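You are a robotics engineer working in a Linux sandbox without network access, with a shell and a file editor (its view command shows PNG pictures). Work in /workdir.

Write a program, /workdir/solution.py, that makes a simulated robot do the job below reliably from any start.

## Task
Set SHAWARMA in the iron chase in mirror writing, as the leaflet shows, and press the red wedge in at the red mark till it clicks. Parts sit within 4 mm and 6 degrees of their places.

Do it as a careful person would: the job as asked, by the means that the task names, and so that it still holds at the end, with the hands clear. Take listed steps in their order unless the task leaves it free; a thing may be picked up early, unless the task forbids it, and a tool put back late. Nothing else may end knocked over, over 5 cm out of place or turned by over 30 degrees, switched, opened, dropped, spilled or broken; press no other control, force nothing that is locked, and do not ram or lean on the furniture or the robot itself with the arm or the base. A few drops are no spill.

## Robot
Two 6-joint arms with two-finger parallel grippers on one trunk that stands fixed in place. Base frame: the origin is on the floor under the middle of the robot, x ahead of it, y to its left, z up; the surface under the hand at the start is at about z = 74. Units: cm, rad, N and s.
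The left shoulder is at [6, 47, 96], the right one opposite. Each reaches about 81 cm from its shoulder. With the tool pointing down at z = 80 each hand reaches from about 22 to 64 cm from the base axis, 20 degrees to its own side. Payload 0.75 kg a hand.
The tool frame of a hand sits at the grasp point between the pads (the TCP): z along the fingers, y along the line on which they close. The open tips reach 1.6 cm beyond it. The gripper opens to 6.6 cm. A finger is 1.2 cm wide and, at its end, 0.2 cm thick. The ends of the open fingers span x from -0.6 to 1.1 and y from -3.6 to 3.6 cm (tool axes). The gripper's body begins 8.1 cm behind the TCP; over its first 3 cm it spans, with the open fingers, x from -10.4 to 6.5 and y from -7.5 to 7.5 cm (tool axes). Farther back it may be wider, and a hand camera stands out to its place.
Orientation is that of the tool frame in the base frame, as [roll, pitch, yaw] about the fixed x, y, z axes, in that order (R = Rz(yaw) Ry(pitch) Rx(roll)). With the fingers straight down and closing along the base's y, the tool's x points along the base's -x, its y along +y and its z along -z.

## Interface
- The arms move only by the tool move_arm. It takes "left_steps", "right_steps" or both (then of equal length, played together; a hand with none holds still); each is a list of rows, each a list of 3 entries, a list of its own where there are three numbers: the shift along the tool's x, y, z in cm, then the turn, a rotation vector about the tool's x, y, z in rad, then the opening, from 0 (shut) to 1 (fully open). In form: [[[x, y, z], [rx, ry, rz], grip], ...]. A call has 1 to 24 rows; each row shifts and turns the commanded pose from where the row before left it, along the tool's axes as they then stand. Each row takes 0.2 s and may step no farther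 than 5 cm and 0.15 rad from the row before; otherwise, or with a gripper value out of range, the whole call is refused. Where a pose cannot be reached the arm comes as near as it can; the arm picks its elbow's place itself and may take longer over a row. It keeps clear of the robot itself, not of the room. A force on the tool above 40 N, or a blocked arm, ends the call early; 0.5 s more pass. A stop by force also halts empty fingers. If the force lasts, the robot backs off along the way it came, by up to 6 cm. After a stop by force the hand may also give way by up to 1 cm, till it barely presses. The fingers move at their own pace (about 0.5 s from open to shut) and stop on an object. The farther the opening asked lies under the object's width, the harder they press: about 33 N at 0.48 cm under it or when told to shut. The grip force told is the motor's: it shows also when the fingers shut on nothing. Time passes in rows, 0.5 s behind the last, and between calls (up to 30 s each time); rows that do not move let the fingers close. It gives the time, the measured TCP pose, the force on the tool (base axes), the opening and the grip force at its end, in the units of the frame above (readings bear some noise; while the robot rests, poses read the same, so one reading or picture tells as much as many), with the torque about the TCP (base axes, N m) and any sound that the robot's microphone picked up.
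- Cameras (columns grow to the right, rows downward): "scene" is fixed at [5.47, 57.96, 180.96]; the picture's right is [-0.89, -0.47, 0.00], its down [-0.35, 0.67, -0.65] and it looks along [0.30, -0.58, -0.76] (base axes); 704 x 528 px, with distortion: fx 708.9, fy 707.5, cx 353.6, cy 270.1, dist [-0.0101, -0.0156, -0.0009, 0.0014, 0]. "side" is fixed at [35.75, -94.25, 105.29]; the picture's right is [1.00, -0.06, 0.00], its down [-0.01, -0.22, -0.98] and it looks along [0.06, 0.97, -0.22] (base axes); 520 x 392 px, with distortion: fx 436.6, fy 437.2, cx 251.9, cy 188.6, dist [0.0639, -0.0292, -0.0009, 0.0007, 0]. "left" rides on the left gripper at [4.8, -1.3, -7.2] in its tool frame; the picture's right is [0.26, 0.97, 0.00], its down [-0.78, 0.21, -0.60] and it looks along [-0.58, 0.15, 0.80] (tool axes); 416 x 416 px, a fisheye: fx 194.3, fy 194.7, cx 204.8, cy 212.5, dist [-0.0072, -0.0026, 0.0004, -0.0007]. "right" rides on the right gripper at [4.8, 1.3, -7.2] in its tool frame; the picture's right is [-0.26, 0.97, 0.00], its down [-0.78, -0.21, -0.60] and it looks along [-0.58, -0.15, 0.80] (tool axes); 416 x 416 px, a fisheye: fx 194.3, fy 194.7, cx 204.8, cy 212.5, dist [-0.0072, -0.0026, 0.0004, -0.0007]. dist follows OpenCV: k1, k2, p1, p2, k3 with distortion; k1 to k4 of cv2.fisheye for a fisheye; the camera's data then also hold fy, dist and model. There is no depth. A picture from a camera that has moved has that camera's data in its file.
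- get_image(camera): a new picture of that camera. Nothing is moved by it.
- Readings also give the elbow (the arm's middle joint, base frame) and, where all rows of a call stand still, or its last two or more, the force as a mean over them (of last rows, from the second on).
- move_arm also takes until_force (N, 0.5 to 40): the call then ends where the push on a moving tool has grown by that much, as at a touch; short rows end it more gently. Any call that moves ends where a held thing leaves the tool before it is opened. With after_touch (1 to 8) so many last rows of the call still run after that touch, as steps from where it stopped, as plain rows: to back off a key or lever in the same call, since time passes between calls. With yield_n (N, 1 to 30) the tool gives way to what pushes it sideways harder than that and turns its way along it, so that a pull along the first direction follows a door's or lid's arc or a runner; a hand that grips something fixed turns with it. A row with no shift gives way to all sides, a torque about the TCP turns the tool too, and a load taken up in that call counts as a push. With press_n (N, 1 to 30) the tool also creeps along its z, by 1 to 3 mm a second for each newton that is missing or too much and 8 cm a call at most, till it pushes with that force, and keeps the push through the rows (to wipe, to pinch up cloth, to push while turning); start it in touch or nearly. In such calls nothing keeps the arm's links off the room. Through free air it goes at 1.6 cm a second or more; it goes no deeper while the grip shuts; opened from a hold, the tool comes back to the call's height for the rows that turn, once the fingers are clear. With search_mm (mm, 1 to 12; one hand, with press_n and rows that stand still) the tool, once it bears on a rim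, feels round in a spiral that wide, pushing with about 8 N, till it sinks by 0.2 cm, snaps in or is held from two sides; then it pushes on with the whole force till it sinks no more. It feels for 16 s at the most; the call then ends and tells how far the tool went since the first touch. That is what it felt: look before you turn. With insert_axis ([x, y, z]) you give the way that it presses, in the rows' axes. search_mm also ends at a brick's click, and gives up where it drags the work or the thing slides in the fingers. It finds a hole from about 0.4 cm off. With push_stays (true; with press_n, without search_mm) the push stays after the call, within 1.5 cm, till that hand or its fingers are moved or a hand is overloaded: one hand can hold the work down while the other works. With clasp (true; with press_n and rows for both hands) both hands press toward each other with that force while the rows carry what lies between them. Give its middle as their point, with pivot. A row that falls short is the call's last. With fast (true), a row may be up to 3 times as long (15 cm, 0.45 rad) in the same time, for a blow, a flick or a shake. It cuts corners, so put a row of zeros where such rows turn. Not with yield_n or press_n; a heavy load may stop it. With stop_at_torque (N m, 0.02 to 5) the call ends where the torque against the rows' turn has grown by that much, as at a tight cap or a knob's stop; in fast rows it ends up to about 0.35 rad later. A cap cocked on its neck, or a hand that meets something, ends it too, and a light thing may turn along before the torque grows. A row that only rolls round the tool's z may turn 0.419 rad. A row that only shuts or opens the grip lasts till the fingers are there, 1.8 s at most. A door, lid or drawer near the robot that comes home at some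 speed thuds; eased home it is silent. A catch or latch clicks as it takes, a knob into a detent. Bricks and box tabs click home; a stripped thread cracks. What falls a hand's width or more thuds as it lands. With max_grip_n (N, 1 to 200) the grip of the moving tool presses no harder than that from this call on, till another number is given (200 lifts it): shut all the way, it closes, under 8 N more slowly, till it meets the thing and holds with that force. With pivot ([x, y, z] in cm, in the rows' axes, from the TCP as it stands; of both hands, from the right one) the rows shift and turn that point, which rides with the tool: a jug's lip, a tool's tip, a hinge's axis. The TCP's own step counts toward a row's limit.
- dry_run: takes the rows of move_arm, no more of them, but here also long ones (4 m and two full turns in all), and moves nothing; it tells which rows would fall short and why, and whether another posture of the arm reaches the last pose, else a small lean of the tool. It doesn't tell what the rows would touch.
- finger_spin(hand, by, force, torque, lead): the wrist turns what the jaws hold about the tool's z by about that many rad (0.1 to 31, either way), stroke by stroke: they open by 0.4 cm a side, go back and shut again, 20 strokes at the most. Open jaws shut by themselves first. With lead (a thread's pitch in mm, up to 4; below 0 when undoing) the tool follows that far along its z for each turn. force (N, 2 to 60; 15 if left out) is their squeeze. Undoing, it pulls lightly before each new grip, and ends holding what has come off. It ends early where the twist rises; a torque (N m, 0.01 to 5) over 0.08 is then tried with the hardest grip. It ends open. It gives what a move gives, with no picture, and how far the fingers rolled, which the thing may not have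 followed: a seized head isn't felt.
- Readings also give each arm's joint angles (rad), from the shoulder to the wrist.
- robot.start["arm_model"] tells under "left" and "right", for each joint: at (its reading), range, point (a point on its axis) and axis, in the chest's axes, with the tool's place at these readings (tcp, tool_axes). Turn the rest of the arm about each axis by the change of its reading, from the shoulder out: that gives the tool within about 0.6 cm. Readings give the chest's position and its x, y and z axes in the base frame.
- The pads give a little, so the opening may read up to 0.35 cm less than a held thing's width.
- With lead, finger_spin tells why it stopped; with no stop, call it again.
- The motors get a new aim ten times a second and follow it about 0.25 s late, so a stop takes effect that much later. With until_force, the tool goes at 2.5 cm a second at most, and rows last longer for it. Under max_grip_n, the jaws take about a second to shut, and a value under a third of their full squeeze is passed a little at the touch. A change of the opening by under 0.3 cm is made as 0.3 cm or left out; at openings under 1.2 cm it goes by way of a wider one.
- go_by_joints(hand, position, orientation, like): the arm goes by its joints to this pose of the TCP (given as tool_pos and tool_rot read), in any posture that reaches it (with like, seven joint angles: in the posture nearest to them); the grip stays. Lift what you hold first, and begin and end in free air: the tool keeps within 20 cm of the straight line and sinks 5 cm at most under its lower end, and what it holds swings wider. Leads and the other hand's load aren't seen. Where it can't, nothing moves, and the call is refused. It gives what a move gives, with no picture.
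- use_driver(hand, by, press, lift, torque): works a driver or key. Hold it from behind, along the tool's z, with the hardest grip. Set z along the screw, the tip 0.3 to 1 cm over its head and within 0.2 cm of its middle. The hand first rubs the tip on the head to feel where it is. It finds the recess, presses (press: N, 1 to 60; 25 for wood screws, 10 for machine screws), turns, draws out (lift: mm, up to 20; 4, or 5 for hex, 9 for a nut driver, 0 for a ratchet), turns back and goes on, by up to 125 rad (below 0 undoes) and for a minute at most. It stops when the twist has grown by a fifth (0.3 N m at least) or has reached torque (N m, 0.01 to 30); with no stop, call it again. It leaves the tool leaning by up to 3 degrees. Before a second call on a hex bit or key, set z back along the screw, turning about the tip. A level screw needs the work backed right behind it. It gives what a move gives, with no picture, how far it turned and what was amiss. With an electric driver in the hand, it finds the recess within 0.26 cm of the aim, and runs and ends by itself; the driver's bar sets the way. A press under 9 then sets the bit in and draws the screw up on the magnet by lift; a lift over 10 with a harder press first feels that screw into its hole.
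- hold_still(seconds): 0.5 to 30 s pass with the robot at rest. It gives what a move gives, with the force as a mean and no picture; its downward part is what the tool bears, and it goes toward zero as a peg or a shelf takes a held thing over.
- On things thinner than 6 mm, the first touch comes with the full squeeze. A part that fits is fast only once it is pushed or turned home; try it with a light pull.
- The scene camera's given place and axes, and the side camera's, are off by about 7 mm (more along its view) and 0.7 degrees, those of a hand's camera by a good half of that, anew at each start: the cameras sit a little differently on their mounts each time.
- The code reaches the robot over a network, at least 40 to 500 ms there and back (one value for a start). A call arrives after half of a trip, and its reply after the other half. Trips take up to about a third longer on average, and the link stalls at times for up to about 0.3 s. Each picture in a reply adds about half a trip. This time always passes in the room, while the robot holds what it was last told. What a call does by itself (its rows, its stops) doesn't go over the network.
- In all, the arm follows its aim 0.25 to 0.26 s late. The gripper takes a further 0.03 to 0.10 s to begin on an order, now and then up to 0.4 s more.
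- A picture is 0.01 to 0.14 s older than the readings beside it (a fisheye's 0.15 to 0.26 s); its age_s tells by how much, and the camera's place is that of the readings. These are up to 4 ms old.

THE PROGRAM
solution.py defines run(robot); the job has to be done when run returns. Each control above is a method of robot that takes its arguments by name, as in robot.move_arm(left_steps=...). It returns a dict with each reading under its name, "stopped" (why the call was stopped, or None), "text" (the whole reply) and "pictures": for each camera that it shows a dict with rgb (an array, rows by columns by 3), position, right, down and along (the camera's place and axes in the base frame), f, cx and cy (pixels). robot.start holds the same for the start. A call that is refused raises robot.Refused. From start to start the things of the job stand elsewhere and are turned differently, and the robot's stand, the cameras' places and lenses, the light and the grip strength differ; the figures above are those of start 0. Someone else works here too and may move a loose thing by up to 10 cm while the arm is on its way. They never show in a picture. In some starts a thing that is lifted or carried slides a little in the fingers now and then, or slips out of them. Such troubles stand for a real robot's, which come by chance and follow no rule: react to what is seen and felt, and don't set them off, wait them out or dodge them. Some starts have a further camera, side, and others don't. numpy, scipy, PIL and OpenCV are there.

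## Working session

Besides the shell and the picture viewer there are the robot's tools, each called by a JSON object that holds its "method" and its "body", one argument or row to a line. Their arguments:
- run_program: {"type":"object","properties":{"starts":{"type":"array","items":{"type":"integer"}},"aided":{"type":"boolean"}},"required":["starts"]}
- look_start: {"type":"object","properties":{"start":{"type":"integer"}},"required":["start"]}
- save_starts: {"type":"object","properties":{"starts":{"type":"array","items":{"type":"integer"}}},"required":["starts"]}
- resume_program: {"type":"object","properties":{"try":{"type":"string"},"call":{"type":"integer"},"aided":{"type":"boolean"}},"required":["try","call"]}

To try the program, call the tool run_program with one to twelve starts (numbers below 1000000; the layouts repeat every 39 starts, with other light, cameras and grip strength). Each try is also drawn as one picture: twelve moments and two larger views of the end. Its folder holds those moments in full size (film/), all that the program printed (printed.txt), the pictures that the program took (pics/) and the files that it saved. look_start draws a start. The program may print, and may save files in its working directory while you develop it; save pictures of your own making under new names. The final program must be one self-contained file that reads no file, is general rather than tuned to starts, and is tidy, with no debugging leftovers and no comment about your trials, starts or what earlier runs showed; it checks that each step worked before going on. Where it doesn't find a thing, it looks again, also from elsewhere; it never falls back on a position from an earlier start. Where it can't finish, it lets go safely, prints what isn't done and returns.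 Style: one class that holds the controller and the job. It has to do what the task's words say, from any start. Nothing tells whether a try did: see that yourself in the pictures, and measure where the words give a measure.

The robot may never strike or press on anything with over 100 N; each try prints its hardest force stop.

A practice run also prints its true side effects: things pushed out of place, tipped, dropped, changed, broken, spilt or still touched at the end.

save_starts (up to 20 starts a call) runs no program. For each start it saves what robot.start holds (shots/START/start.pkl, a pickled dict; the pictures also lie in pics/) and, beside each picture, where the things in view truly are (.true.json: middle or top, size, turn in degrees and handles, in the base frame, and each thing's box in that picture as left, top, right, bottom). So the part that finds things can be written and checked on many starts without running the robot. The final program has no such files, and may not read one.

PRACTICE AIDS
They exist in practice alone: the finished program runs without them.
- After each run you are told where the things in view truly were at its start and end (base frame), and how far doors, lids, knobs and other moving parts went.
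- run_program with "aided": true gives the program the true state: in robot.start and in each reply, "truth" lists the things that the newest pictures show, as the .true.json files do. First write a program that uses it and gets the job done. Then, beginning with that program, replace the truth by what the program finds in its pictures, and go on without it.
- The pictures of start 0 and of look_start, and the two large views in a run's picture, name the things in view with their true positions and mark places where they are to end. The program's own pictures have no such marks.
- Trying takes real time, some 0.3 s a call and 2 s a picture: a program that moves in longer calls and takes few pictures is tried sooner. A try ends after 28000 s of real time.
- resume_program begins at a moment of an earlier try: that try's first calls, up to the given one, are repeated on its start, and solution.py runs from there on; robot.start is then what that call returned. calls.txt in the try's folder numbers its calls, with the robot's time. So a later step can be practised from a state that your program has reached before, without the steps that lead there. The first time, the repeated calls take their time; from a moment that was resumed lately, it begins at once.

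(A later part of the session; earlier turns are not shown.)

View /workdir/v/s.png

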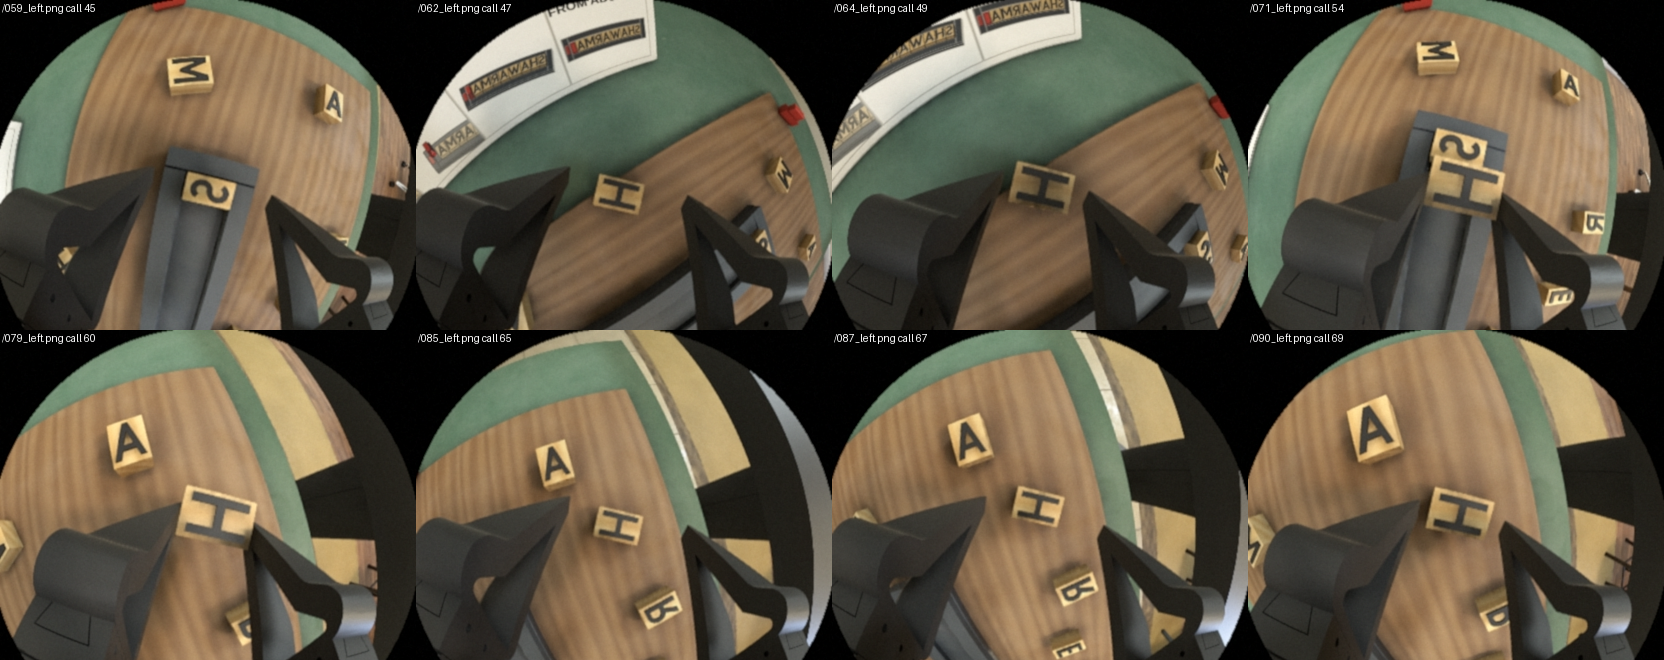

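{"method": "run_program", "body": {
  "starts": [68,69,70,71,72,73,74,75,76,77,78]
}}

```text
start 68: the program ran to its end; ended at 622 s after 282 calls; force stops 0; side effects: none; picture: runs/035_start68/film.png
truly, at the start (base frame, cm): letter s block middle [59.9, 24.7, 75.0], turned -3.0 degrees; letter h block middle [57.4, -5.3, 76.3], turned 8.0 degrees; letter a block middle [51.8, 23.8, 76.3], turned 155.0 degrees; letter w block middle [52.5, 1.8, 76.3], turned -23.0 degrees; letter a block middle [43.1, 41.7, 76.3], turned 166.0 degrees; letter r block middle [40.5, -21.2, 75.1], turned 75.0 degrees; letter m block middle [31.1, -11.8, 76.3], turned 53.0 degrees; letter a block middle [24.8, 35.8, 76.3], turned -20.0 degrees; red wedge middle [53.4, 8.9, 77.1], turned 148.0 degrees; letter e block middle [30.5, 12.0, 76.3], turned -85.0 degrees; iron chase middle [43.5, 12.0, 76.3], turned -90.0 degrees; type kit board middle [40.5, 12.0, 74.6], turned -90.0 degrees; letter n block middle [48.0, 38.0, 76.3], turned -97.0 degrees; type leaflet middle [70.9, 16.9, 87.3], turned -90.0 degrees
truly, at the end (base frame, cm): letter s block middle [43.5, 1.6, 77.5], turned -90.0 degrees; letter h block middle [43.6, 3.8, 77.5], turned 90.0 degrees; letter a block middle [43.6, 6.3, 77.5], turned -90.0 degrees; letter w block middle [43.6, 9.3, 77.5], turned -90.0 degrees; letter a block middle [43.6, 12.3, 77.5], turned -90.0 degrees; letter r block middle [43.6, 14.6, 77.5], turned -90.0 degrees; letter m block middle [43.6, 17.2, 77.5], turned -90.0 degrees; letter a block middle [43.6, 20.0, 77.5], turned -90.0 degrees; red wedge middle [43.6, 22.4, 78.3], turned 90.0 degrees; letter n block middle [48.0, 38.0, 76.3], turned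 -97.0 degrees; blue tape gun middle [39.9, 72.9, 76.9], turned 10.0 degrees; letter e block middle [30.5, 12.0, 76.3], turned -85.0 degrees
While setting the H: the H is not where it was
SHAWARMA is set and the wedge has clicked home.

start 69: the program ran to its end; ended at 622 s after 258 calls; force stops 0; side effects: none; picture: runs/035_start69/film.png
truly, at the start (base frame, cm): letter s block middle [32.0, 34.1, 76.3], turned -20.0 degrees; letter h block middle [34.3, 26.3, 76.3], turned 33.0 degrees; letter a block middle [30.3, -17.2, 76.3], turned 19.0 degrees; letter w block middle [27.4, 6.8, 76.3], turned -143.0 degrees; letter a block middle [26.2, 30.9, 76.3], turned -35.0 degrees; letter r block middle [56.1, 0.3, 76.3], turned 51.0 degrees; letter m block middle [46.4, -8.5, 76.3], turned -20.0 degrees; letter a block middle [53.2, 17.8, 76.3], turned -72.0 degrees; red wedge middle [55.3, -13.9, 77.1], turned -46.0 degrees; letter n block middle [48.0, 38.0, 76.3], turned -97.0 degrees; letter e block middle [30.5, 12.0, 76.3], turned -85.0 degrees; iron chase middle [43.5, 12.0, 76.3], turned -90.0 degrees; type kit board middle [40.5, 12.0, 74.6], turned -90.0 degrees; type leaflet middle [73.0, 20.9, 87.3], turned -93.0 degrees
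truly, at the end (base frame, cm): letter s block middle [43.6, 1.6, 77.5], turned 90.0 degrees; letter h block middle [43.6, 3.8, 77.5], turned -90.0 degrees; letter a block middle [43.5, 20.1, 77.5], turned -90.0 degrees; letter w block middle [43.6, 9.3, 77.5], turned -90.0 degrees; letter a block middle [43.6, 12.3, 77.5], turned -90.0 degrees; letter r block middle [43.6, 14.7, 77.5], turned -90.0 degrees; letter m block middle [43.6, 17.3, 77.5], turned -90.0 degrees; letter a block middle [43.6, 6.3, 77.5], turned -90.0 degrees; red wedge middle [43.5, 22.5, 78.3], turned -90.0 degrees; letter n block middle [48.0, 38.0, 76.3], turned -97.0 degrees; blue tape gun middle [39.9, 72.9, 76.9], turned 10.0 degrees; letter e block middle [30.5, 12.0, 76.3], turned -85.0 degrees
While setting the A: the A is not where it was
SHAWARMA is set and the wedge has clicked home.

start 70: the program ran to its end; ended at 623 s after 250 calls; force stops 0; side effects: none; picture: runs/035_start70/film.png
truly, at the start (base frame, cm): letter s block middle [35.9, 13.9, 76.3], turned -164.0 degrees; letter h block middle [22.9, -10.1, 76.3], turned 39.0 degrees; letter a block middle [47.2, -26.9, 76.3], turned -37.0 degrees; letter w block middle [49.1, 10.1, 76.3], turned 23.0 degrees; letter a block middle [53.5, -8.8, 76.0], turned -66.0 degrees; letter r block middle [49.0, -16.6, 76.3], turned -179.0 degrees; letter m block middle [31.7, -29.9, 76.3], turned -63.0 degrees; letter a block middle [19.8, 2.5, 76.3], turned -64.0 degrees; red wedge middle [42.0, -38.2, 74.8], turned 96.0 degrees; iron chase middle [38.5, -3.0, 76.3], turned -90.0 degrees; type kit board middle [35.5, -3.0, 74.6], turned -90.0 degrees; letter e block middle [25.5, -3.0, 76.3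], turned -85.0 degrees; letter n block middle [43.0, 23.0, 76.3], turned -97.0 degrees; type leaflet middle [69.7, -7.7, 87.3], turned -83.0 degrees
truly, at the end (base frame, cm): letter s block middle [38.5, -13.4, 77.5], turned -90.0 degrees; letter h block middle [38.5, -11.2, 77.5], turned 90.0 degrees; letter a block middle [38.5, 5.2, 77.5], turned -91.0 degrees; letter w block middle [38.5, -5.7, 77.5], turned -90.0 degrees; letter a block middle [38.5, -8.7, 77.5], turned -90.0 degrees; letter r block middle [38.5, -0.3, 77.5], turned -90.0 degrees; letter m block middle [38.5, 2.3, 77.5], turned -90.0 degrees; letter a block middle [38.5, -2.7, 77.5], turned -90.0 degrees; red wedge middle [38.5, 7.5, 78.3], turned 91.0 degrees; letter n block middle [43.0, 23.0, 76.3], turned -97.0 degrees
truly, parts that move: order carton right wall turns from 90 (shut) to 0 (open) degrees: 2 at the start, 2 to 2 on the way, 2 at the end; order carton right bottom flap turns from 90 (shut) to 0 (open) degrees: -0 at the start, -0 to -0 on the way, -0 at the end; order carton right top flap turns from 90 (shut) to 0 (open) degrees: -0 at the start, -0 to -0 on the way, -0 at the end
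SHAWARMA is set and the wedge has clicked home.

start 71: the program ran to its end; ended at 616 s after 266 calls; force stops 0; side effects: none; picture: runs/035_start71/film.png
truly, at the start (base frame, cm): letter s block middle [20.4, -3.7, 76.3], turned 163.0 degrees; letter h block middle [21.0, 11.8, 76.3], turned -174.0 degrees; letter a block middle [30.2, -20.0, 76.3], turned -112.0 degrees; letter w block middle [32.9, 18.4, 76.3], turned -20.0 degrees; letter a block middle [47.3, 17.4, 76.3], turned 36.0 degrees; letter r block middle [48.8, -11.7, 76.3], turned 97.0 degrees; letter m block middle [45.3, -36.0, 75.8], turned 151.0 degrees; letter a block middle [29.6, 27.5, 76.3], turned -177.0 degrees; red wedge middle [50.1, -18.3, 77.1], turned 133.0 degrees; iron chase middle [38.5, -3.0, 76.3], turned -90.0 degrees; type kit board middle [35.5, -3.0, 74.6], turned -90.0 degrees; letter e block middle [25.5, -3.0, 76.3], turned -85.0 degrees; letter n block middle [43.0, 23.0, 76.3], turned -97.0 degrees; type leaflet middle [64.0, 5.3, 87.3], turned -90.0 degrees
truly, at the end (base frame, cm): letter s block middle [38.6, -13.4, 77.5], turned -90.0 degrees; letter h block middle [38.6, -11.2, 77.5], turned -90.0 degrees; letter a block middle [38.5, -8.7, 77.5], turned -90.0 degrees; letter w block middle [38.6, -5.7, 77.5], turned -90.0 degrees; letter a block middle [38.5, -2.7, 77.5], turned -90.0 degrees; letter r block middle [38.5, -0.3, 77.5], turned -90.0 degrees; letter m block middle [38.5, 2.3, 77.5], turned -90.0 degrees; letter a block middle [38.6, 5.1, 77.5], turned -90.0 degrees; red wedge middle [38.5, 7.5, 78.3], turned -90.0 degrees; blue tape gun middle [34.9, 57.9, 76.9], turned 10.0 degrees; address label middle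 [53.0, 71.5, 81.5], turned -90.0 degrees; letter n block middle [43.0, 23.0, 76.3], turned -97.0 degrees; label feeder middle [55.6, 71.5, 77.7], turned -90.0 degrees; order carton right wall middle [33.0, 86.0, 74.4], turned to 2.0 degrees (shut 90.0, open 0.0); order carton right bottom flap middle [24.5, 86.0, 74.4], turned to -0.0 degrees (shut 90.0, open 0.0)
truly, parts that move: order carton right wall turns from 90 (shut) to 0 (open) degrees: 2 at the start, 2 to 2 on the way, 2 at the end; order carton right bottom flap turns from 90 (shut) to 0 (open) degrees: -0 at the start, -0 to -0 on the way, -0 at the end; order carton right top flap turns from 90 (shut) to 0 (open) degrees: -0 at the start, -0 to -0 on the way, -0 at the end
While setting the S: the S does not sit well
While setting the S: the middling block is not where it was
While setting the A: the A is not where it was
SHAWARMA is set and the wedge has clicked home.

start 72: the program ran to its end; ended at 520 s after 202 calls; force stops 0; side effects: none; picture: runs/035_start72/film.png
truly, at the start (base frame, cm): letter s block middle [22.9, 35.9, 76.3], turned -133.0 degrees; letter h block middle [26.8, -2.5, 76.3], turned 85.0 degrees; letter a block middle [31.2, 3.2, 76.3], turned 74.0 degrees; letter w block middle [53.8, 24.3, 75.9], turned 124.0 degrees; letter a block middle [48.6, 3.7, 76.3], turned -168.0 degrees; letter r block middle [31.1, -9.8, 76.3], turned -37.0 degrees; letter m block middle [51.7, 12.2, 76.3], turned -27.0 degrees; letter a block middle [31.0, 13.8, 76.3], turned -153.0 degrees; red wedge middle [49.4, -16.1, 77.1], turned 150.0 degrees; iron chase middle [38.5, 12.0, 76.3], turned -90.0 degrees; letter n block middle [43.0, 38.0, 76.3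], turned -97.0 degrees; letter e block middle [25.5, 12.0, 76.3], turned -85.0 degrees; type kit board middle [35.5, 12.0, 74.6], turned -90.0 degrees; type leaflet middle [70.7, 24.5, 87.3], turned -85.0 degrees
truly, at the end (base frame, cm): letter s block middle [38.5, 1.6, 77.5], turned -90.0 degrees; letter h block middle [38.6, 3.8, 77.5], turned 90.0 degrees; letter a block middle [38.6, 6.3, 77.5], turned -90.0 degrees; letter w block middle [38.6, 9.3, 77.5], turned -90.0 degrees; letter a block middle [38.5, 20.1, 77.5], turned -90.0 degrees; letter r block middle [38.6, 14.7, 77.5], turned -90.0 degrees; letter m block middle [38.5, 17.3, 77.5], turned -90.0 degrees; letter a block middle [38.6, 12.3, 77.5], turned -90.0 degrees; red wedge middle [38.5, 22.5, 78.3], turned 90.0 degrees; letter n block middle [43.0, 38.0, 76.3], turned -97.0 degrees; blue tape gun middle [34.9, 72.9, 76.9], turned 10.0 degrees; letter e block middle [25.5, 12.0, 76.3], turned -85.0 degrees; iron chase middle [38.5, 12.0, 76.3], turned -90.0 degrees; address label middle [53.0, 86.5, 81.5], turned -90.0 degrees
SHAWARMA is set and the wedge has clicked home.

start 73: the program ran to its end; ended at 722 s after 290 calls; force stops 0; side effects: none; picture: runs/035_start73/film.png
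truly, at the start (base frame, cm): letter s block middle [52.5, 8.9, 76.3], turned -96.0 degrees; letter h block middle [39.6, -29.3, 76.3], turned 44.0 degrees; letter a block middle [27.2, -25.6, 76.3], turned -100.0 degrees; letter w block middle [43.6, 24.7, 75.8], turned -9.0 degrees; letter a block middle [54.9, -0.5, 76.3], turned -73.0 degrees; letter r block middle [35.9, -11.4, 76.3], turned -94.0 degrees; letter m block middle [35.7, -4.7, 76.3], turned 179.0 degrees; letter a block middle [34.9, 6.8, 76.3], turned 56.0 degrees; red wedge middle [61.5, -11.2, 75.2], turned 2.0 degrees; letter n block middle [48.0, 18.0, 76.3], turned -97.0 degrees; letter e block middle [30.5, -8.0, 76.3], turned -85.0 degrees; iron chase middle [43.5, -8.0, 76.3], turned -90.0 degrees; type kit board middle [40.5, -8.0, 74.6], turned -90.0 degrees; type leaflet middle [72.3, 0.8, 87.3], turned -88.0 degrees
truly, at the end (base frame, cm): letter s block middle [43.6, -18.4, 77.5], turned -90.0 degrees; letter h block middle [43.5, -16.2, 77.5], turned 90.0 degrees; letter a block middle [43.5, -13.7, 77.5], turned -90.0 degrees; letter w block middle [43.5, -10.7, 77.5], turned -90.0 degrees; letter a block middle [43.5, -7.7, 77.5], turned -90.0 degrees; letter r block middle [43.5, -5.3, 77.5], turned -90.0 degrees; letter m block middle [43.5, -2.7, 77.5], turned -90.0 degrees; letter a block middle [43.5, 0.1, 77.5], turned -90.0 degrees; red wedge middle [43.5, 2.5, 78.3], turned -90.0 degrees; blue tape gun middle [39.9, 52.9, 76.9], turned 10.0 degrees; address label middle [58.0, 66.5, 81.5], turned -90.0 degrees; label feeder middle [60.6, 66.5, 77.7], turned -90.0 degrees; order carton back wall middle [38.0, 84.5, 75.1], turned to 178.0 degrees (shut 90.0, open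 0.0); letter n block middle [48.0, 18.0, 76.3], turned -97.0 degrees; order carton back top flap middle [46.9, 84.5, 75.1], turned to 0.0 degrees (shut 90.0, open 0.0)
truly, parts that move: order carton right bottom flap turns from 90 (shut) to 0 (open) degrees: -0 at the start, -0 to -0 on the way, -0 at the end; order carton right wall turns from 90 (shut) to 0 (open) degrees: 2 at the start, 2 to 2 on the way, 2 at the end; order carton back bottom flap turns from 90 (shut) to 0 (open) degrees: 0 at the start, 0 to 0 on the way, 0 at the end; order carton right top flap turns from 90 (shut) to 0 (open) degrees: -0 at the start, -0 to -0 on the way, -0 at the end; order carton back wall turns from 90 (shut) to 0 (open) degrees: 178 at the start, 178 to 178 on the way, 178 at the end; order carton back top flap turns from 90 (shut) to 0 (open) degrees: 0 at the start, 0 to 0 on the way, 0 at the end
While setting the A: the A is not where it was
SHAWARMA is set and the wedge has clicked home.

start 74: the program ran to its end; ended at 611 s after 280 calls; force stops 0; side effects: none; picture: runs/035_start74/film.png
truly, at the start (base frame, cm): letter s block middle [25.9, 24.2, 76.3], turned -65.0 degrees; letter h block middle [53.9, -13.5, 75.9], turned -56.0 degrees; letter a block middle [35.0, -17.9, 76.3], turned -75.0 degrees; letter w block middle [21.1, 7.2, 76.3], turned -153.0 degrees; letter a block middle [51.7, 1.3, 76.3], turned 125.0 degrees; letter r block middle [24.1, -9.3, 76.3], turned 41.0 degrees; letter m block middle [23.3, -25.7, 76.3], turned -71.0 degrees; letter a block middle [24.4, 30.7, 76.3], turned 136.0 degrees; red wedge middle [51.3, -27.8, 77.1], turned 33.0 degrees; iron chase middle [38.5, 2.0, 76.3], turned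 -90.0 degrees; letter e block middle [25.5, 2.0, 76.3], turned -85.0 degrees; type kit board middle [35.5, 2.0, 74.6], turned -90.0 degrees; letter n block middle [43.0, 28.0, 76.3], turned -97.0 degrees; type leaflet middle [71.3, 1.5, 87.3], turned -87.0 degrees
truly, at the end (base frame, cm): letter s block middle [38.6, -8.4, 77.5], turned 90.0 degrees; letter h block middle [38.5, -6.2, 77.5], turned -90.0 degrees; letter a block middle [38.5, -3.7, 77.5], turned -90.0 degrees; letter w block middle [38.6, -0.7, 77.5], turned -90.0 degrees; letter a block middle [38.6, 2.3, 77.5], turned -90.0 degrees; letter r block middle [38.5, 4.7, 77.5], turned -90.0 degrees; letter m block middle [38.6, 7.3, 77.5], turned -90.0 degrees; letter a block middle [38.6, 10.1, 77.5], turned -90.0 degrees; red wedge middle [38.5, 12.5, 78.3], turned -90.0 degrees; blue tape gun middle [34.9, 62.9, 76.9], turned 10.0 degrees; letter n block middle [43.0, 28.0, 76.3], turned -97.0 degrees; address label middle [53.0, 76.5, 81.5], turned -90.0 degrees; label feeder middle [55.6, 76.5, 77.7], turned -90.0 degrees
While setting the W: the W is not where it was
While setting the W: the W is not where it was
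SHAWARMA is set and the wedge has clicked home.

start 75: the program ran to its end; ended at 606 s after 272 calls; force stops 0; side effects: none; picture: runs/035_start75/film.png
truly, at the start (base frame, cm): letter s block middle [51.3, 6.8, 76.3], turned -121.0 degrees; letter h block middle [42.9, -37.6, 75.2], turned -162.0 degrees; letter a block middle [52.3, -3.7, 76.3], turned 126.0 degrees; letter w block middle [21.3, 12.3, 76.3], turned 7.0 degrees; letter a block middle [31.3, 16.2, 76.3], turned 103.0 degrees; letter r block middle [23.4, -8.6, 76.3], turned 163.0 degrees; letter m block middle [31.2, -17.8, 76.3], turned 32.0 degrees; letter a block middle [49.3, 18.8, 76.3], turned -103.0 degrees; red wedge middle [48.9, -31.4, 77.1], turned -167.0 degrees; iron chase middle [38.5, -3.0, 76.3], turned -90.0 degrees; letter e block middle [25.5, -3.0, 76.3], turned -85.0 degrees; type kit board middle [35.5, -3.0, 74.6], turned -90.0 degrees; letter n block middle [43.0, 23.0, 76.3], turned -97.0 degrees; type leaflet middle [68.8, -5.6, 87.3], turned -95.0 degrees
truly, at the end (base frame, cm): letter s block middle [38.5, -13.3, 77.5], turned -90.0 degrees; letter h block middle [38.5, -11.1, 77.5], turned 90.0 degrees; letter a block middle [38.5, -8.7, 77.5], turned -90.0 degrees; letter w block middle [38.5, -5.7, 77.5], turned -90.0 degrees; letter a block middle [38.5, -2.7, 77.5], turned -90.0 degrees; letter r block middle [38.5, -0.3, 77.5], turned -90.0 degrees; letter m block middle [38.5, 2.3, 77.5], turned -90.0 degrees; letter a block middle [38.6, 5.1, 77.5], turned -90.0 degrees; red wedge middle [38.5, 7.5, 78.3], turned -91.0 degrees; blue tape gun middle [34.9, 57.9, 76.9], turned 10.0 degrees; address label middle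 [53.0, 71.5, 81.5], turned -90.0 degrees; letter n block middle [43.0, 23.0, 76.3], turned -97.0 degrees; label feeder middle [55.6, 71.5, 77.7], turned -90.0 degrees; order carton right wall middle [33.0, 86.0, 74.4], turned to 2.0 degrees (shut 90.0, open 0.0); order carton right bottom flap middle [24.5, 86.0, 74.4], turned to -0.0 degrees (shut 90.0, open 0.0); order carton right top flap middle [41.5, 86.0, 74.4], turned to -0.0 degrees (shut 90.0, open 0.0)
truly, parts that move: order carton right wall turns from 90 (shut) to 0 (open) degrees: 2 at the start, 2 to 2 on the way, 2 at the end; order carton right bottom flap turns from 90 (shut) to 0 (open) degrees: -0 at the start, -0 to -0 on the way, -0 at the end; order carton right top flap turns from 90 (shut) to 0 (open) degrees: -0 at the start, -0 to -0 on the way, -0 at the end
SHAWARMA is set and the wedge has clicked home.

start 76: the program ran to its end; ended at 742 s after 315 calls; force stops 0; side effects: none; picture: runs/035_start76/film.png
truly, at the start (base frame, cm): letter s block middle [37.7, 30.3, 75.0], turned -12.0 degrees; letter h block middle [31.6, -27.8, 76.3], turned -87.0 degrees; letter a block middle [55.6, -8.7, 76.3], turned 156.0 degrees; letter w block middle [33.1, 22.8, 76.3], turned 20.0 degrees; letter a block middle [32.3, 3.1, 76.3], turned 37.0 degrees; letter r block middle [46.1, -23.5, 76.3], turned -64.0 degrees; letter m block middle [39.6, 6.5, 76.3], turned 138.0 degrees; letter a block middle [46.6, 27.0, 76.3], turned -80.0 degrees; red wedge middle [56.8, -37.2, 74.8], turned -97.0 degrees; letter e block middle [35.5, -3.0, 76.3], turned -85.0 degrees; type kit board middle [45.5, -3.0, 74.6], turned -90.0 degrees; iron chase middle [48.5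, -3.0, 76.3], turned -90.0 degrees; letter n block middle [53.0, 23.0, 76.3], turned -97.0 degrees
truly, at the end (base frame, cm): letter s block middle [48.5, -13.4, 77.5], turned -90.0 degrees; letter h block middle [48.6, -11.2, 77.5], turned 90.0 degrees; letter a block middle [48.5, -8.7, 77.5], turned -90.0 degrees; letter w block middle [48.5, -5.7, 77.5], turned -90.0 degrees; letter a block middle [48.5, -2.7, 77.5], turned -90.0 degrees; letter r block middle [48.5, -0.3, 77.5], turned -90.0 degrees; letter m block middle [48.5, 2.3, 77.5], turned -90.0 degrees; letter a block middle [48.6, 5.1, 77.5], turned -90.0 degrees; red wedge middle [48.5, 7.5, 78.3], turned 91.0 degrees; blue tape gun middle [44.9, 57.9, 76.9], turned 10.0 degrees; letter n block middle [53.0, 23.0, 76.3], turned -97.0 degrees; address label middle [63.0, 71.5, 81.5], turned -90.0 degrees; order carton right bottom flap middle [34.5, 86.0, 74.4], turned to -0.0 degrees (shut 90.0, open 0.0); order carton right wall middle [43.0, 86.0, 74.4], turned to 2.0 degrees (shut 90.0, open 0.0)
truly, parts that move: order carton right bottom flap turns from 90 (shut) to 0 (open) degrees: -0 at the start, -0 to -0 on the way, -0 at the end; order carton right wall turns from 90 (shut) to 0 (open) degrees: 2 at the start, 2 to 2 on the way, 2 at the end
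SHAWARMA is set and the wedge has clicked home.

start 77: the program ran to its end; ended at 779 s after 320 calls; force stops 0; side effects: none; picture: runs/035_start77/film.png
truly, at the start (base frame, cm): letter s block middle [27.3, 18.9, 76.3], turned -155.0 degrees; letter h block middle [24.2, -18.2, 76.3], turned -161.0 degrees; letter a block middle [42.1, -32.7, 76.3], turned -31.0 degrees; letter w block middle [32.3, 9.8, 76.3], turned 113.0 degrees; letter a block middle [43.9, 25.9, 75.3], turned -131.0 degrees; letter r block middle [52.9, -41.4, 75.8], turned -11.0 degrees; letter m block middle [36.1, -27.9, 76.3], turned 71.0 degrees; letter a block middle [55.7, 16.3, 76.3], turned 160.0 degrees; red wedge middle [52.0, -12.9, 77.1], turned 32.0 degrees; letter e block middle [30.5, -8.0, 76.3], turned -85.0 degrees; iron chase middle [43.5, -8.0, 76.3], turned -90.0 degrees; type kit board middle [40.5, -8.0, 74.6], turned -90.0 degrees; letter n block middle [48.0, 18.0, 76.3], turned -97.0 degrees
truly, at the end (base frame, cm): letter s block middle [43.6, -18.3, 77.5], turned 90.0 degrees; letter h block middle [43.5, -16.1, 77.5], turned -90.0 degrees; letter a block middle [43.5, -13.6, 77.5], turned -90.0 degrees; letter w block middle [43.5, -10.6, 77.5], turned -90.0 degrees; letter a block middle [43.5, 0.2, 77.5], turned -91.0 degrees; letter r block middle [43.5, -5.2, 77.5], turned -90.0 degrees; letter m block middle [43.5, -2.6, 77.5], turned -90.0 degrees; letter a block middle [43.5, -7.6, 77.5], turned -90.0 degrees; red wedge middle [43.5, 2.5, 78.3], turned 89.0 degrees; blue tape gun middle [39.9, 52.9, 76.9], turned 10.0 degrees; address label middle [58.0, 66.5, 81.5], turned -90.0 degrees; order carton right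 wall middle [38.0, 81.0, 74.4], turned to 2.0 degrees (shut 90.0, open 0.0); label feeder middle [60.6, 66.5, 77.7], turned -90.0 degrees; order carton back wall middle [38.0, 84.5, 75.1], turned to 178.0 degrees (shut 90.0, open 0.0); letter n block middle [48.0, 18.0, 76.3], turned -97.0 degrees; order carton back top flap middle [46.9, 84.5, 75.1], turned to 0.0 degrees (shut 90.0, open 0.0)
truly, parts that move: order carton right bottom flap turns from 90 (shut) to 0 (open) degrees: -0 at the start, -0 to -0 on the way, -0 at the end; order carton right wall turns from 90 (shut) to 0 (open) degrees: 2 at the start, 2 to 2 on the way, 2 at the end; order carton back bottom flap turns from 90 (shut) to 0 (open) degrees: 0 at the start, 0 to 0 on the way, 0 at the end; order carton right top flap turns from 90 (shut) to 0 (open) degrees: -0 at the start, -0 to -0 on the way, -0 at the end; order carton back wall turns from 90 (shut) to 0 (open) degrees: 178 at the start, 178 to 178 on the way, 178 at the end; order carton back top flap turns from 90 (shut) to 0 (open) degrees: 0 at the start, 0 to 0 on the way, 0 at the end
While setting the A: no grasp reaches the narrow block
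SHAWARMA is set and the wedge has clicked home.

start 78: the program ran to its end; ended at 622 s after 290 calls; force stops 0; side effects: none; picture: runs/035_start78/film.png
truly, at the start (base frame, cm): letter s block middle [41.9, 17.4, 76.3], turned -65.0 degrees; letter h block middle [35.2, -21.3, 76.3], turned 10.0 degrees; letter a block middle [59.6, -40.7, 75.8], turned -12.0 degrees; letter w block middle [62.8, -12.5, 76.3], turned 0.0 degrees; letter a block middle [39.9, -2.6, 76.3], turned -97.0 degrees; letter r block middle [50.5, -41.1, 75.1], turned -126.0 degrees; letter m block middle [36.0, -31.5, 76.3], turned 55.0 degrees; letter a block middle [46.3, 5.9, 76.3], turned -34.0 degrees; red wedge middle [55.4, -34.7, 77.1], turned 142.0 degrees; letter e block middle [40.5, -8.0, 76.3], turned -85.0 degrees; type kit board middle [50.5, -8.0, 74.6], turned -90.0 degrees; iron chase middle [53.5, -8.0, 76.3], turned -90.0 degrees; letter n block middle [58.0, 18.0, 76.3], turned -97.0 degrees
truly, at the end (base frame, cm): letter s block middle [53.5, -18.3, 77.5], turned -90.0 degrees; letter h block middle [53.5, -16.1, 77.5], turned 90.0 degrees; letter a block middle [53.5, 0.4, 77.5], turned -90.0 degrees; letter w block middle [53.4, -10.6, 77.5], turned -90.0 degrees; letter a block middle [53.5, -13.6, 77.5], turned -90.0 degrees; letter r block middle [53.5, -5.2, 77.5], turned -90.0 degrees; letter m block middle [53.5, -2.6, 77.5], turned -90.0 degrees; letter a block middle [53.5, -7.6, 77.5], turned -90.0 degrees; red wedge middle [53.5, 2.5, 78.3], turned 90.0 degrees; blue tape gun middle [49.9, 52.9, 76.9], turned 10.0 degrees; order carton right bottom flap middle [39.5, 81.0, 74.4], turned to -0.0 degrees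 (shut 90.0, open 0.0); order carton back bottom flap middle [39.1, 84.5, 75.1], turned to 0.0 degrees (shut 90.0, open 0.0); order carton right wall middle [48.0, 81.0, 74.4], turned to 2.0 degrees (shut 90.0, open 0.0); address label middle [68.0, 66.5, 81.5], turned -90.0 degrees; order carton back wall middle [48.0, 84.5, 75.1], turned to 178.0 degrees (shut 90.0, open 0.0)
truly, parts that move: order carton right bottom flap turns from 90 (shut) to 0 (open) degrees: -0 at the start, -0 to -0 on the way, -0 at the end; order carton back bottom flap turns from 90 (shut) to 0 (open) degrees: 0 at the start, 0 to 0 on the way, 0 at the end; order carton right wall turns from 90 (shut) to 0 (open) degrees: 2 at the start, 2 to 2 on the way, 2 at the end; order carton back wall turns from 90 (shut) to 0 (open) degrees: 178 at the start, 178 to 178 on the way, 178 at the end
SHAWARMA is set and the wedge has clicked home.
```

```bash
cd /workdir && md5sum solution.py final_v034.py && wc -l solution.py && python3 -c "import ast;t=ast.parse(open('solution.py').read());print([ (type(n).__name__,getattr(n,'name',None)) for n in t.body if isinstance(n,(ast.ClassDef,ast.FunctionDef))])" && grep -nE "open\(|pickle|truth|imwrite|\.save\(|np\.load|start [0-9]" solution.py; ls runs | tail -5
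```

```text
c144988f13f20e35116ac0033356cd56  solution.py
c144988f13f20e35116ac0033356cd56  final_v034.py
1425 solution.py
[('FunctionDef', 'turn'), ('FunctionDef', 'pose'), ('FunctionDef', 'shift'), ('FunctionDef', 'inverse'), ('FunctionDef', 'carry'), ('FunctionDef', 'from_twist'), ('FunctionDef', 'twist_between'), ('FunctionDef', 'adjoint'), ('FunctionDef', 'norm'), ('FunctionDef', 'unit'), ('FunctionDef', 'corners'), ('FunctionDef', 'square'), ('FunctionDef', 'heading'), ('FunctionDef', 'links'), ('FunctionDef', 'levers'), ('FunctionDef', 'solve_joints'), ('FunctionDef', 'solid'), ('FunctionDef', 'union'), ('FunctionDef', 'chase_shape'), ('FunctionDef', 'kit_shape'), ('FunctionDef', 'type_face'), ('FunctionDef', 'face_pattern'), ('FunctionDef', 'half_size'), ('FunctionDef', 'part_shape'), ('FunctionDef', 'finger_shape'), ('FunctionDef', 'outline'), ('FunctionDef', 'make_view'), ('FunctionDef', 'project'), ('FunctionDef', 'sample'), ('FunctionDef', 'shows'), ('FunctionDef', 'cover'), ('FunctionDef', 'from_above'), ('FunctionDef', 'hues'), ('FunctionDef', 'white_balance'), ('FunctionDef', 'find_edges'), ('FunctionDef', 'align'), ('FunctionDef', 'spread_of'), ('FunctionDef', 'match_plan'), ('FunctionDef', 'locate_fingers'), ('FunctionDef', 'locate_kit'), ('FunctionDef', 'locate_chase'), ('FunctionDef', 'locate_leaflet'), ('FunctionDef', 'within'), ('FunctionDef', 'ground'), ('FunctionDef', 'settled'), ('FunctionDef', 'woodiness'), ('FunctionDef', 'likeness'), ('FunctionDef', 'track'), ('FunctionDef', 'merit'), ('FunctionDef', 'best_of'), ('FunctionDef', 'ink_spots'), ('FunctionDef', 'letter_bank'), ('FunctionDef', 'read_letter'), ('FunctionDef', 'patches'), ('FunctionDef', 'red_patches'), ('FunctionDef', 'pale_patches'), ('FunctionDef', 'fit_patch'), ('FunctionDef', 'ways_to_be'),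 ('FunctionDef', 'read_block'), ('FunctionDef', 'find_parts'), ('FunctionDef', 'identify'), ('FunctionDef', 'apart'), ('FunctionDef', 'new_arm'), ('FunctionDef', 'bent'), ('FunctionDef', 'tool_pose'), ('FunctionDef', 'joints_for'), ('FunctionDef', 'command'), ('FunctionDef', 'stiffness'), ('FunctionDef', 'register'), ('FunctionDef', 'stretch'), ('FunctionDef', 'raised'), ('FunctionDef', 'line'), ('FunctionDef', 'rows_to'), ('FunctionDef', 'hand_points'), ('FunctionDef', 'height_map'), ('FunctionDef', 'headroom'), ('FunctionDef', 'at_platform'), ('FunctionDef', 'near_robot'), ('FunctionDef', 'effort'), ('FunctionDef', 'grasps'), ('FunctionDef', 'grasp_efforts'), ('FunctionDef', 'leaning'), ('ClassDef', 'Typesetter'), ('FunctionDef', 'robot_frame'), ('FunctionDef', 'parking'), ('FunctionDef', 'run')]
035_start74
035_start75
035_start76
035_start77
035_start78
```

View /workdir/runs/035_start71/film.png

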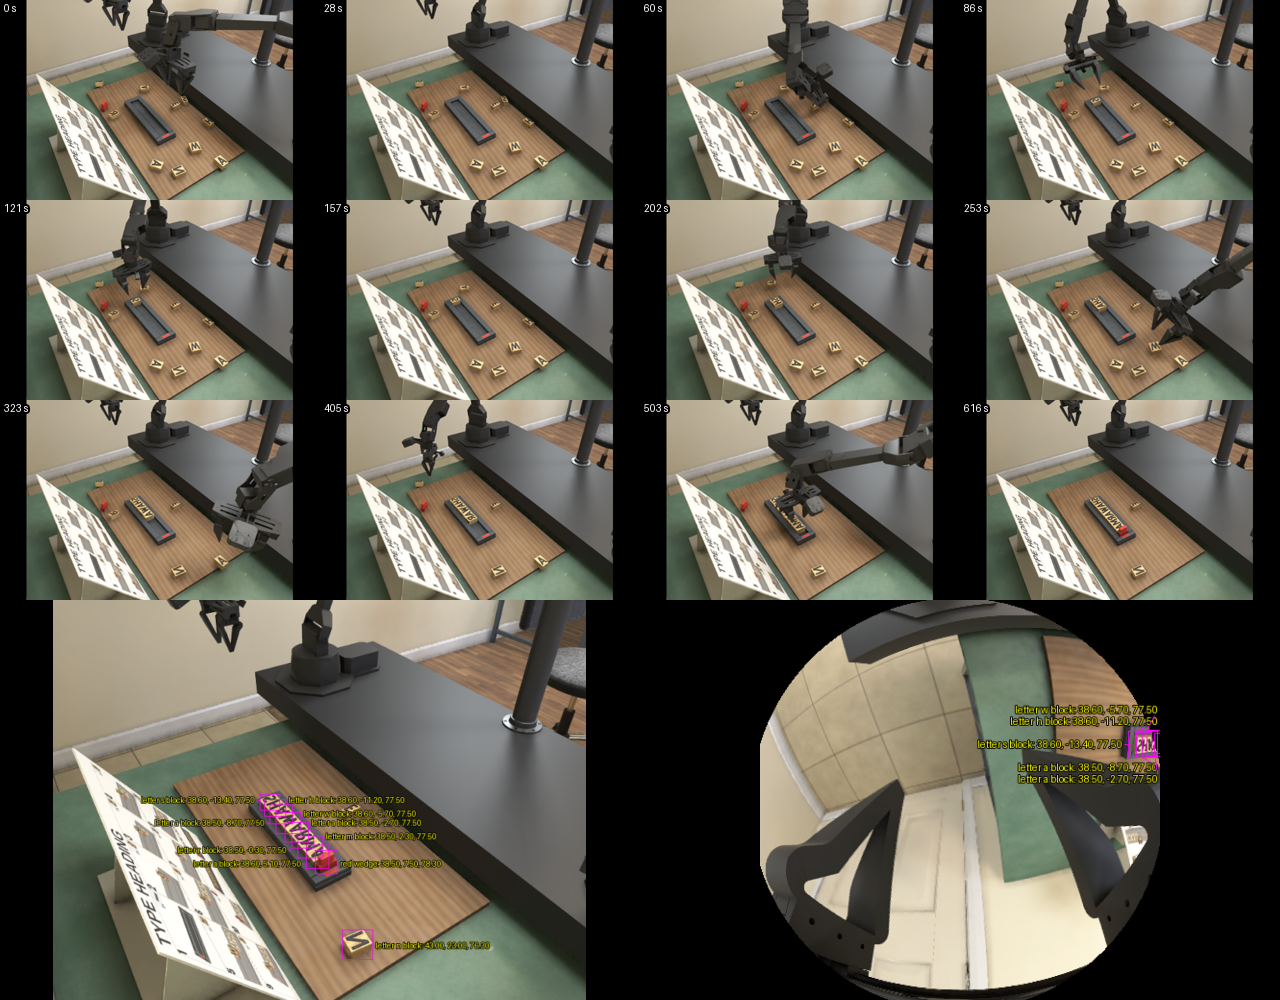

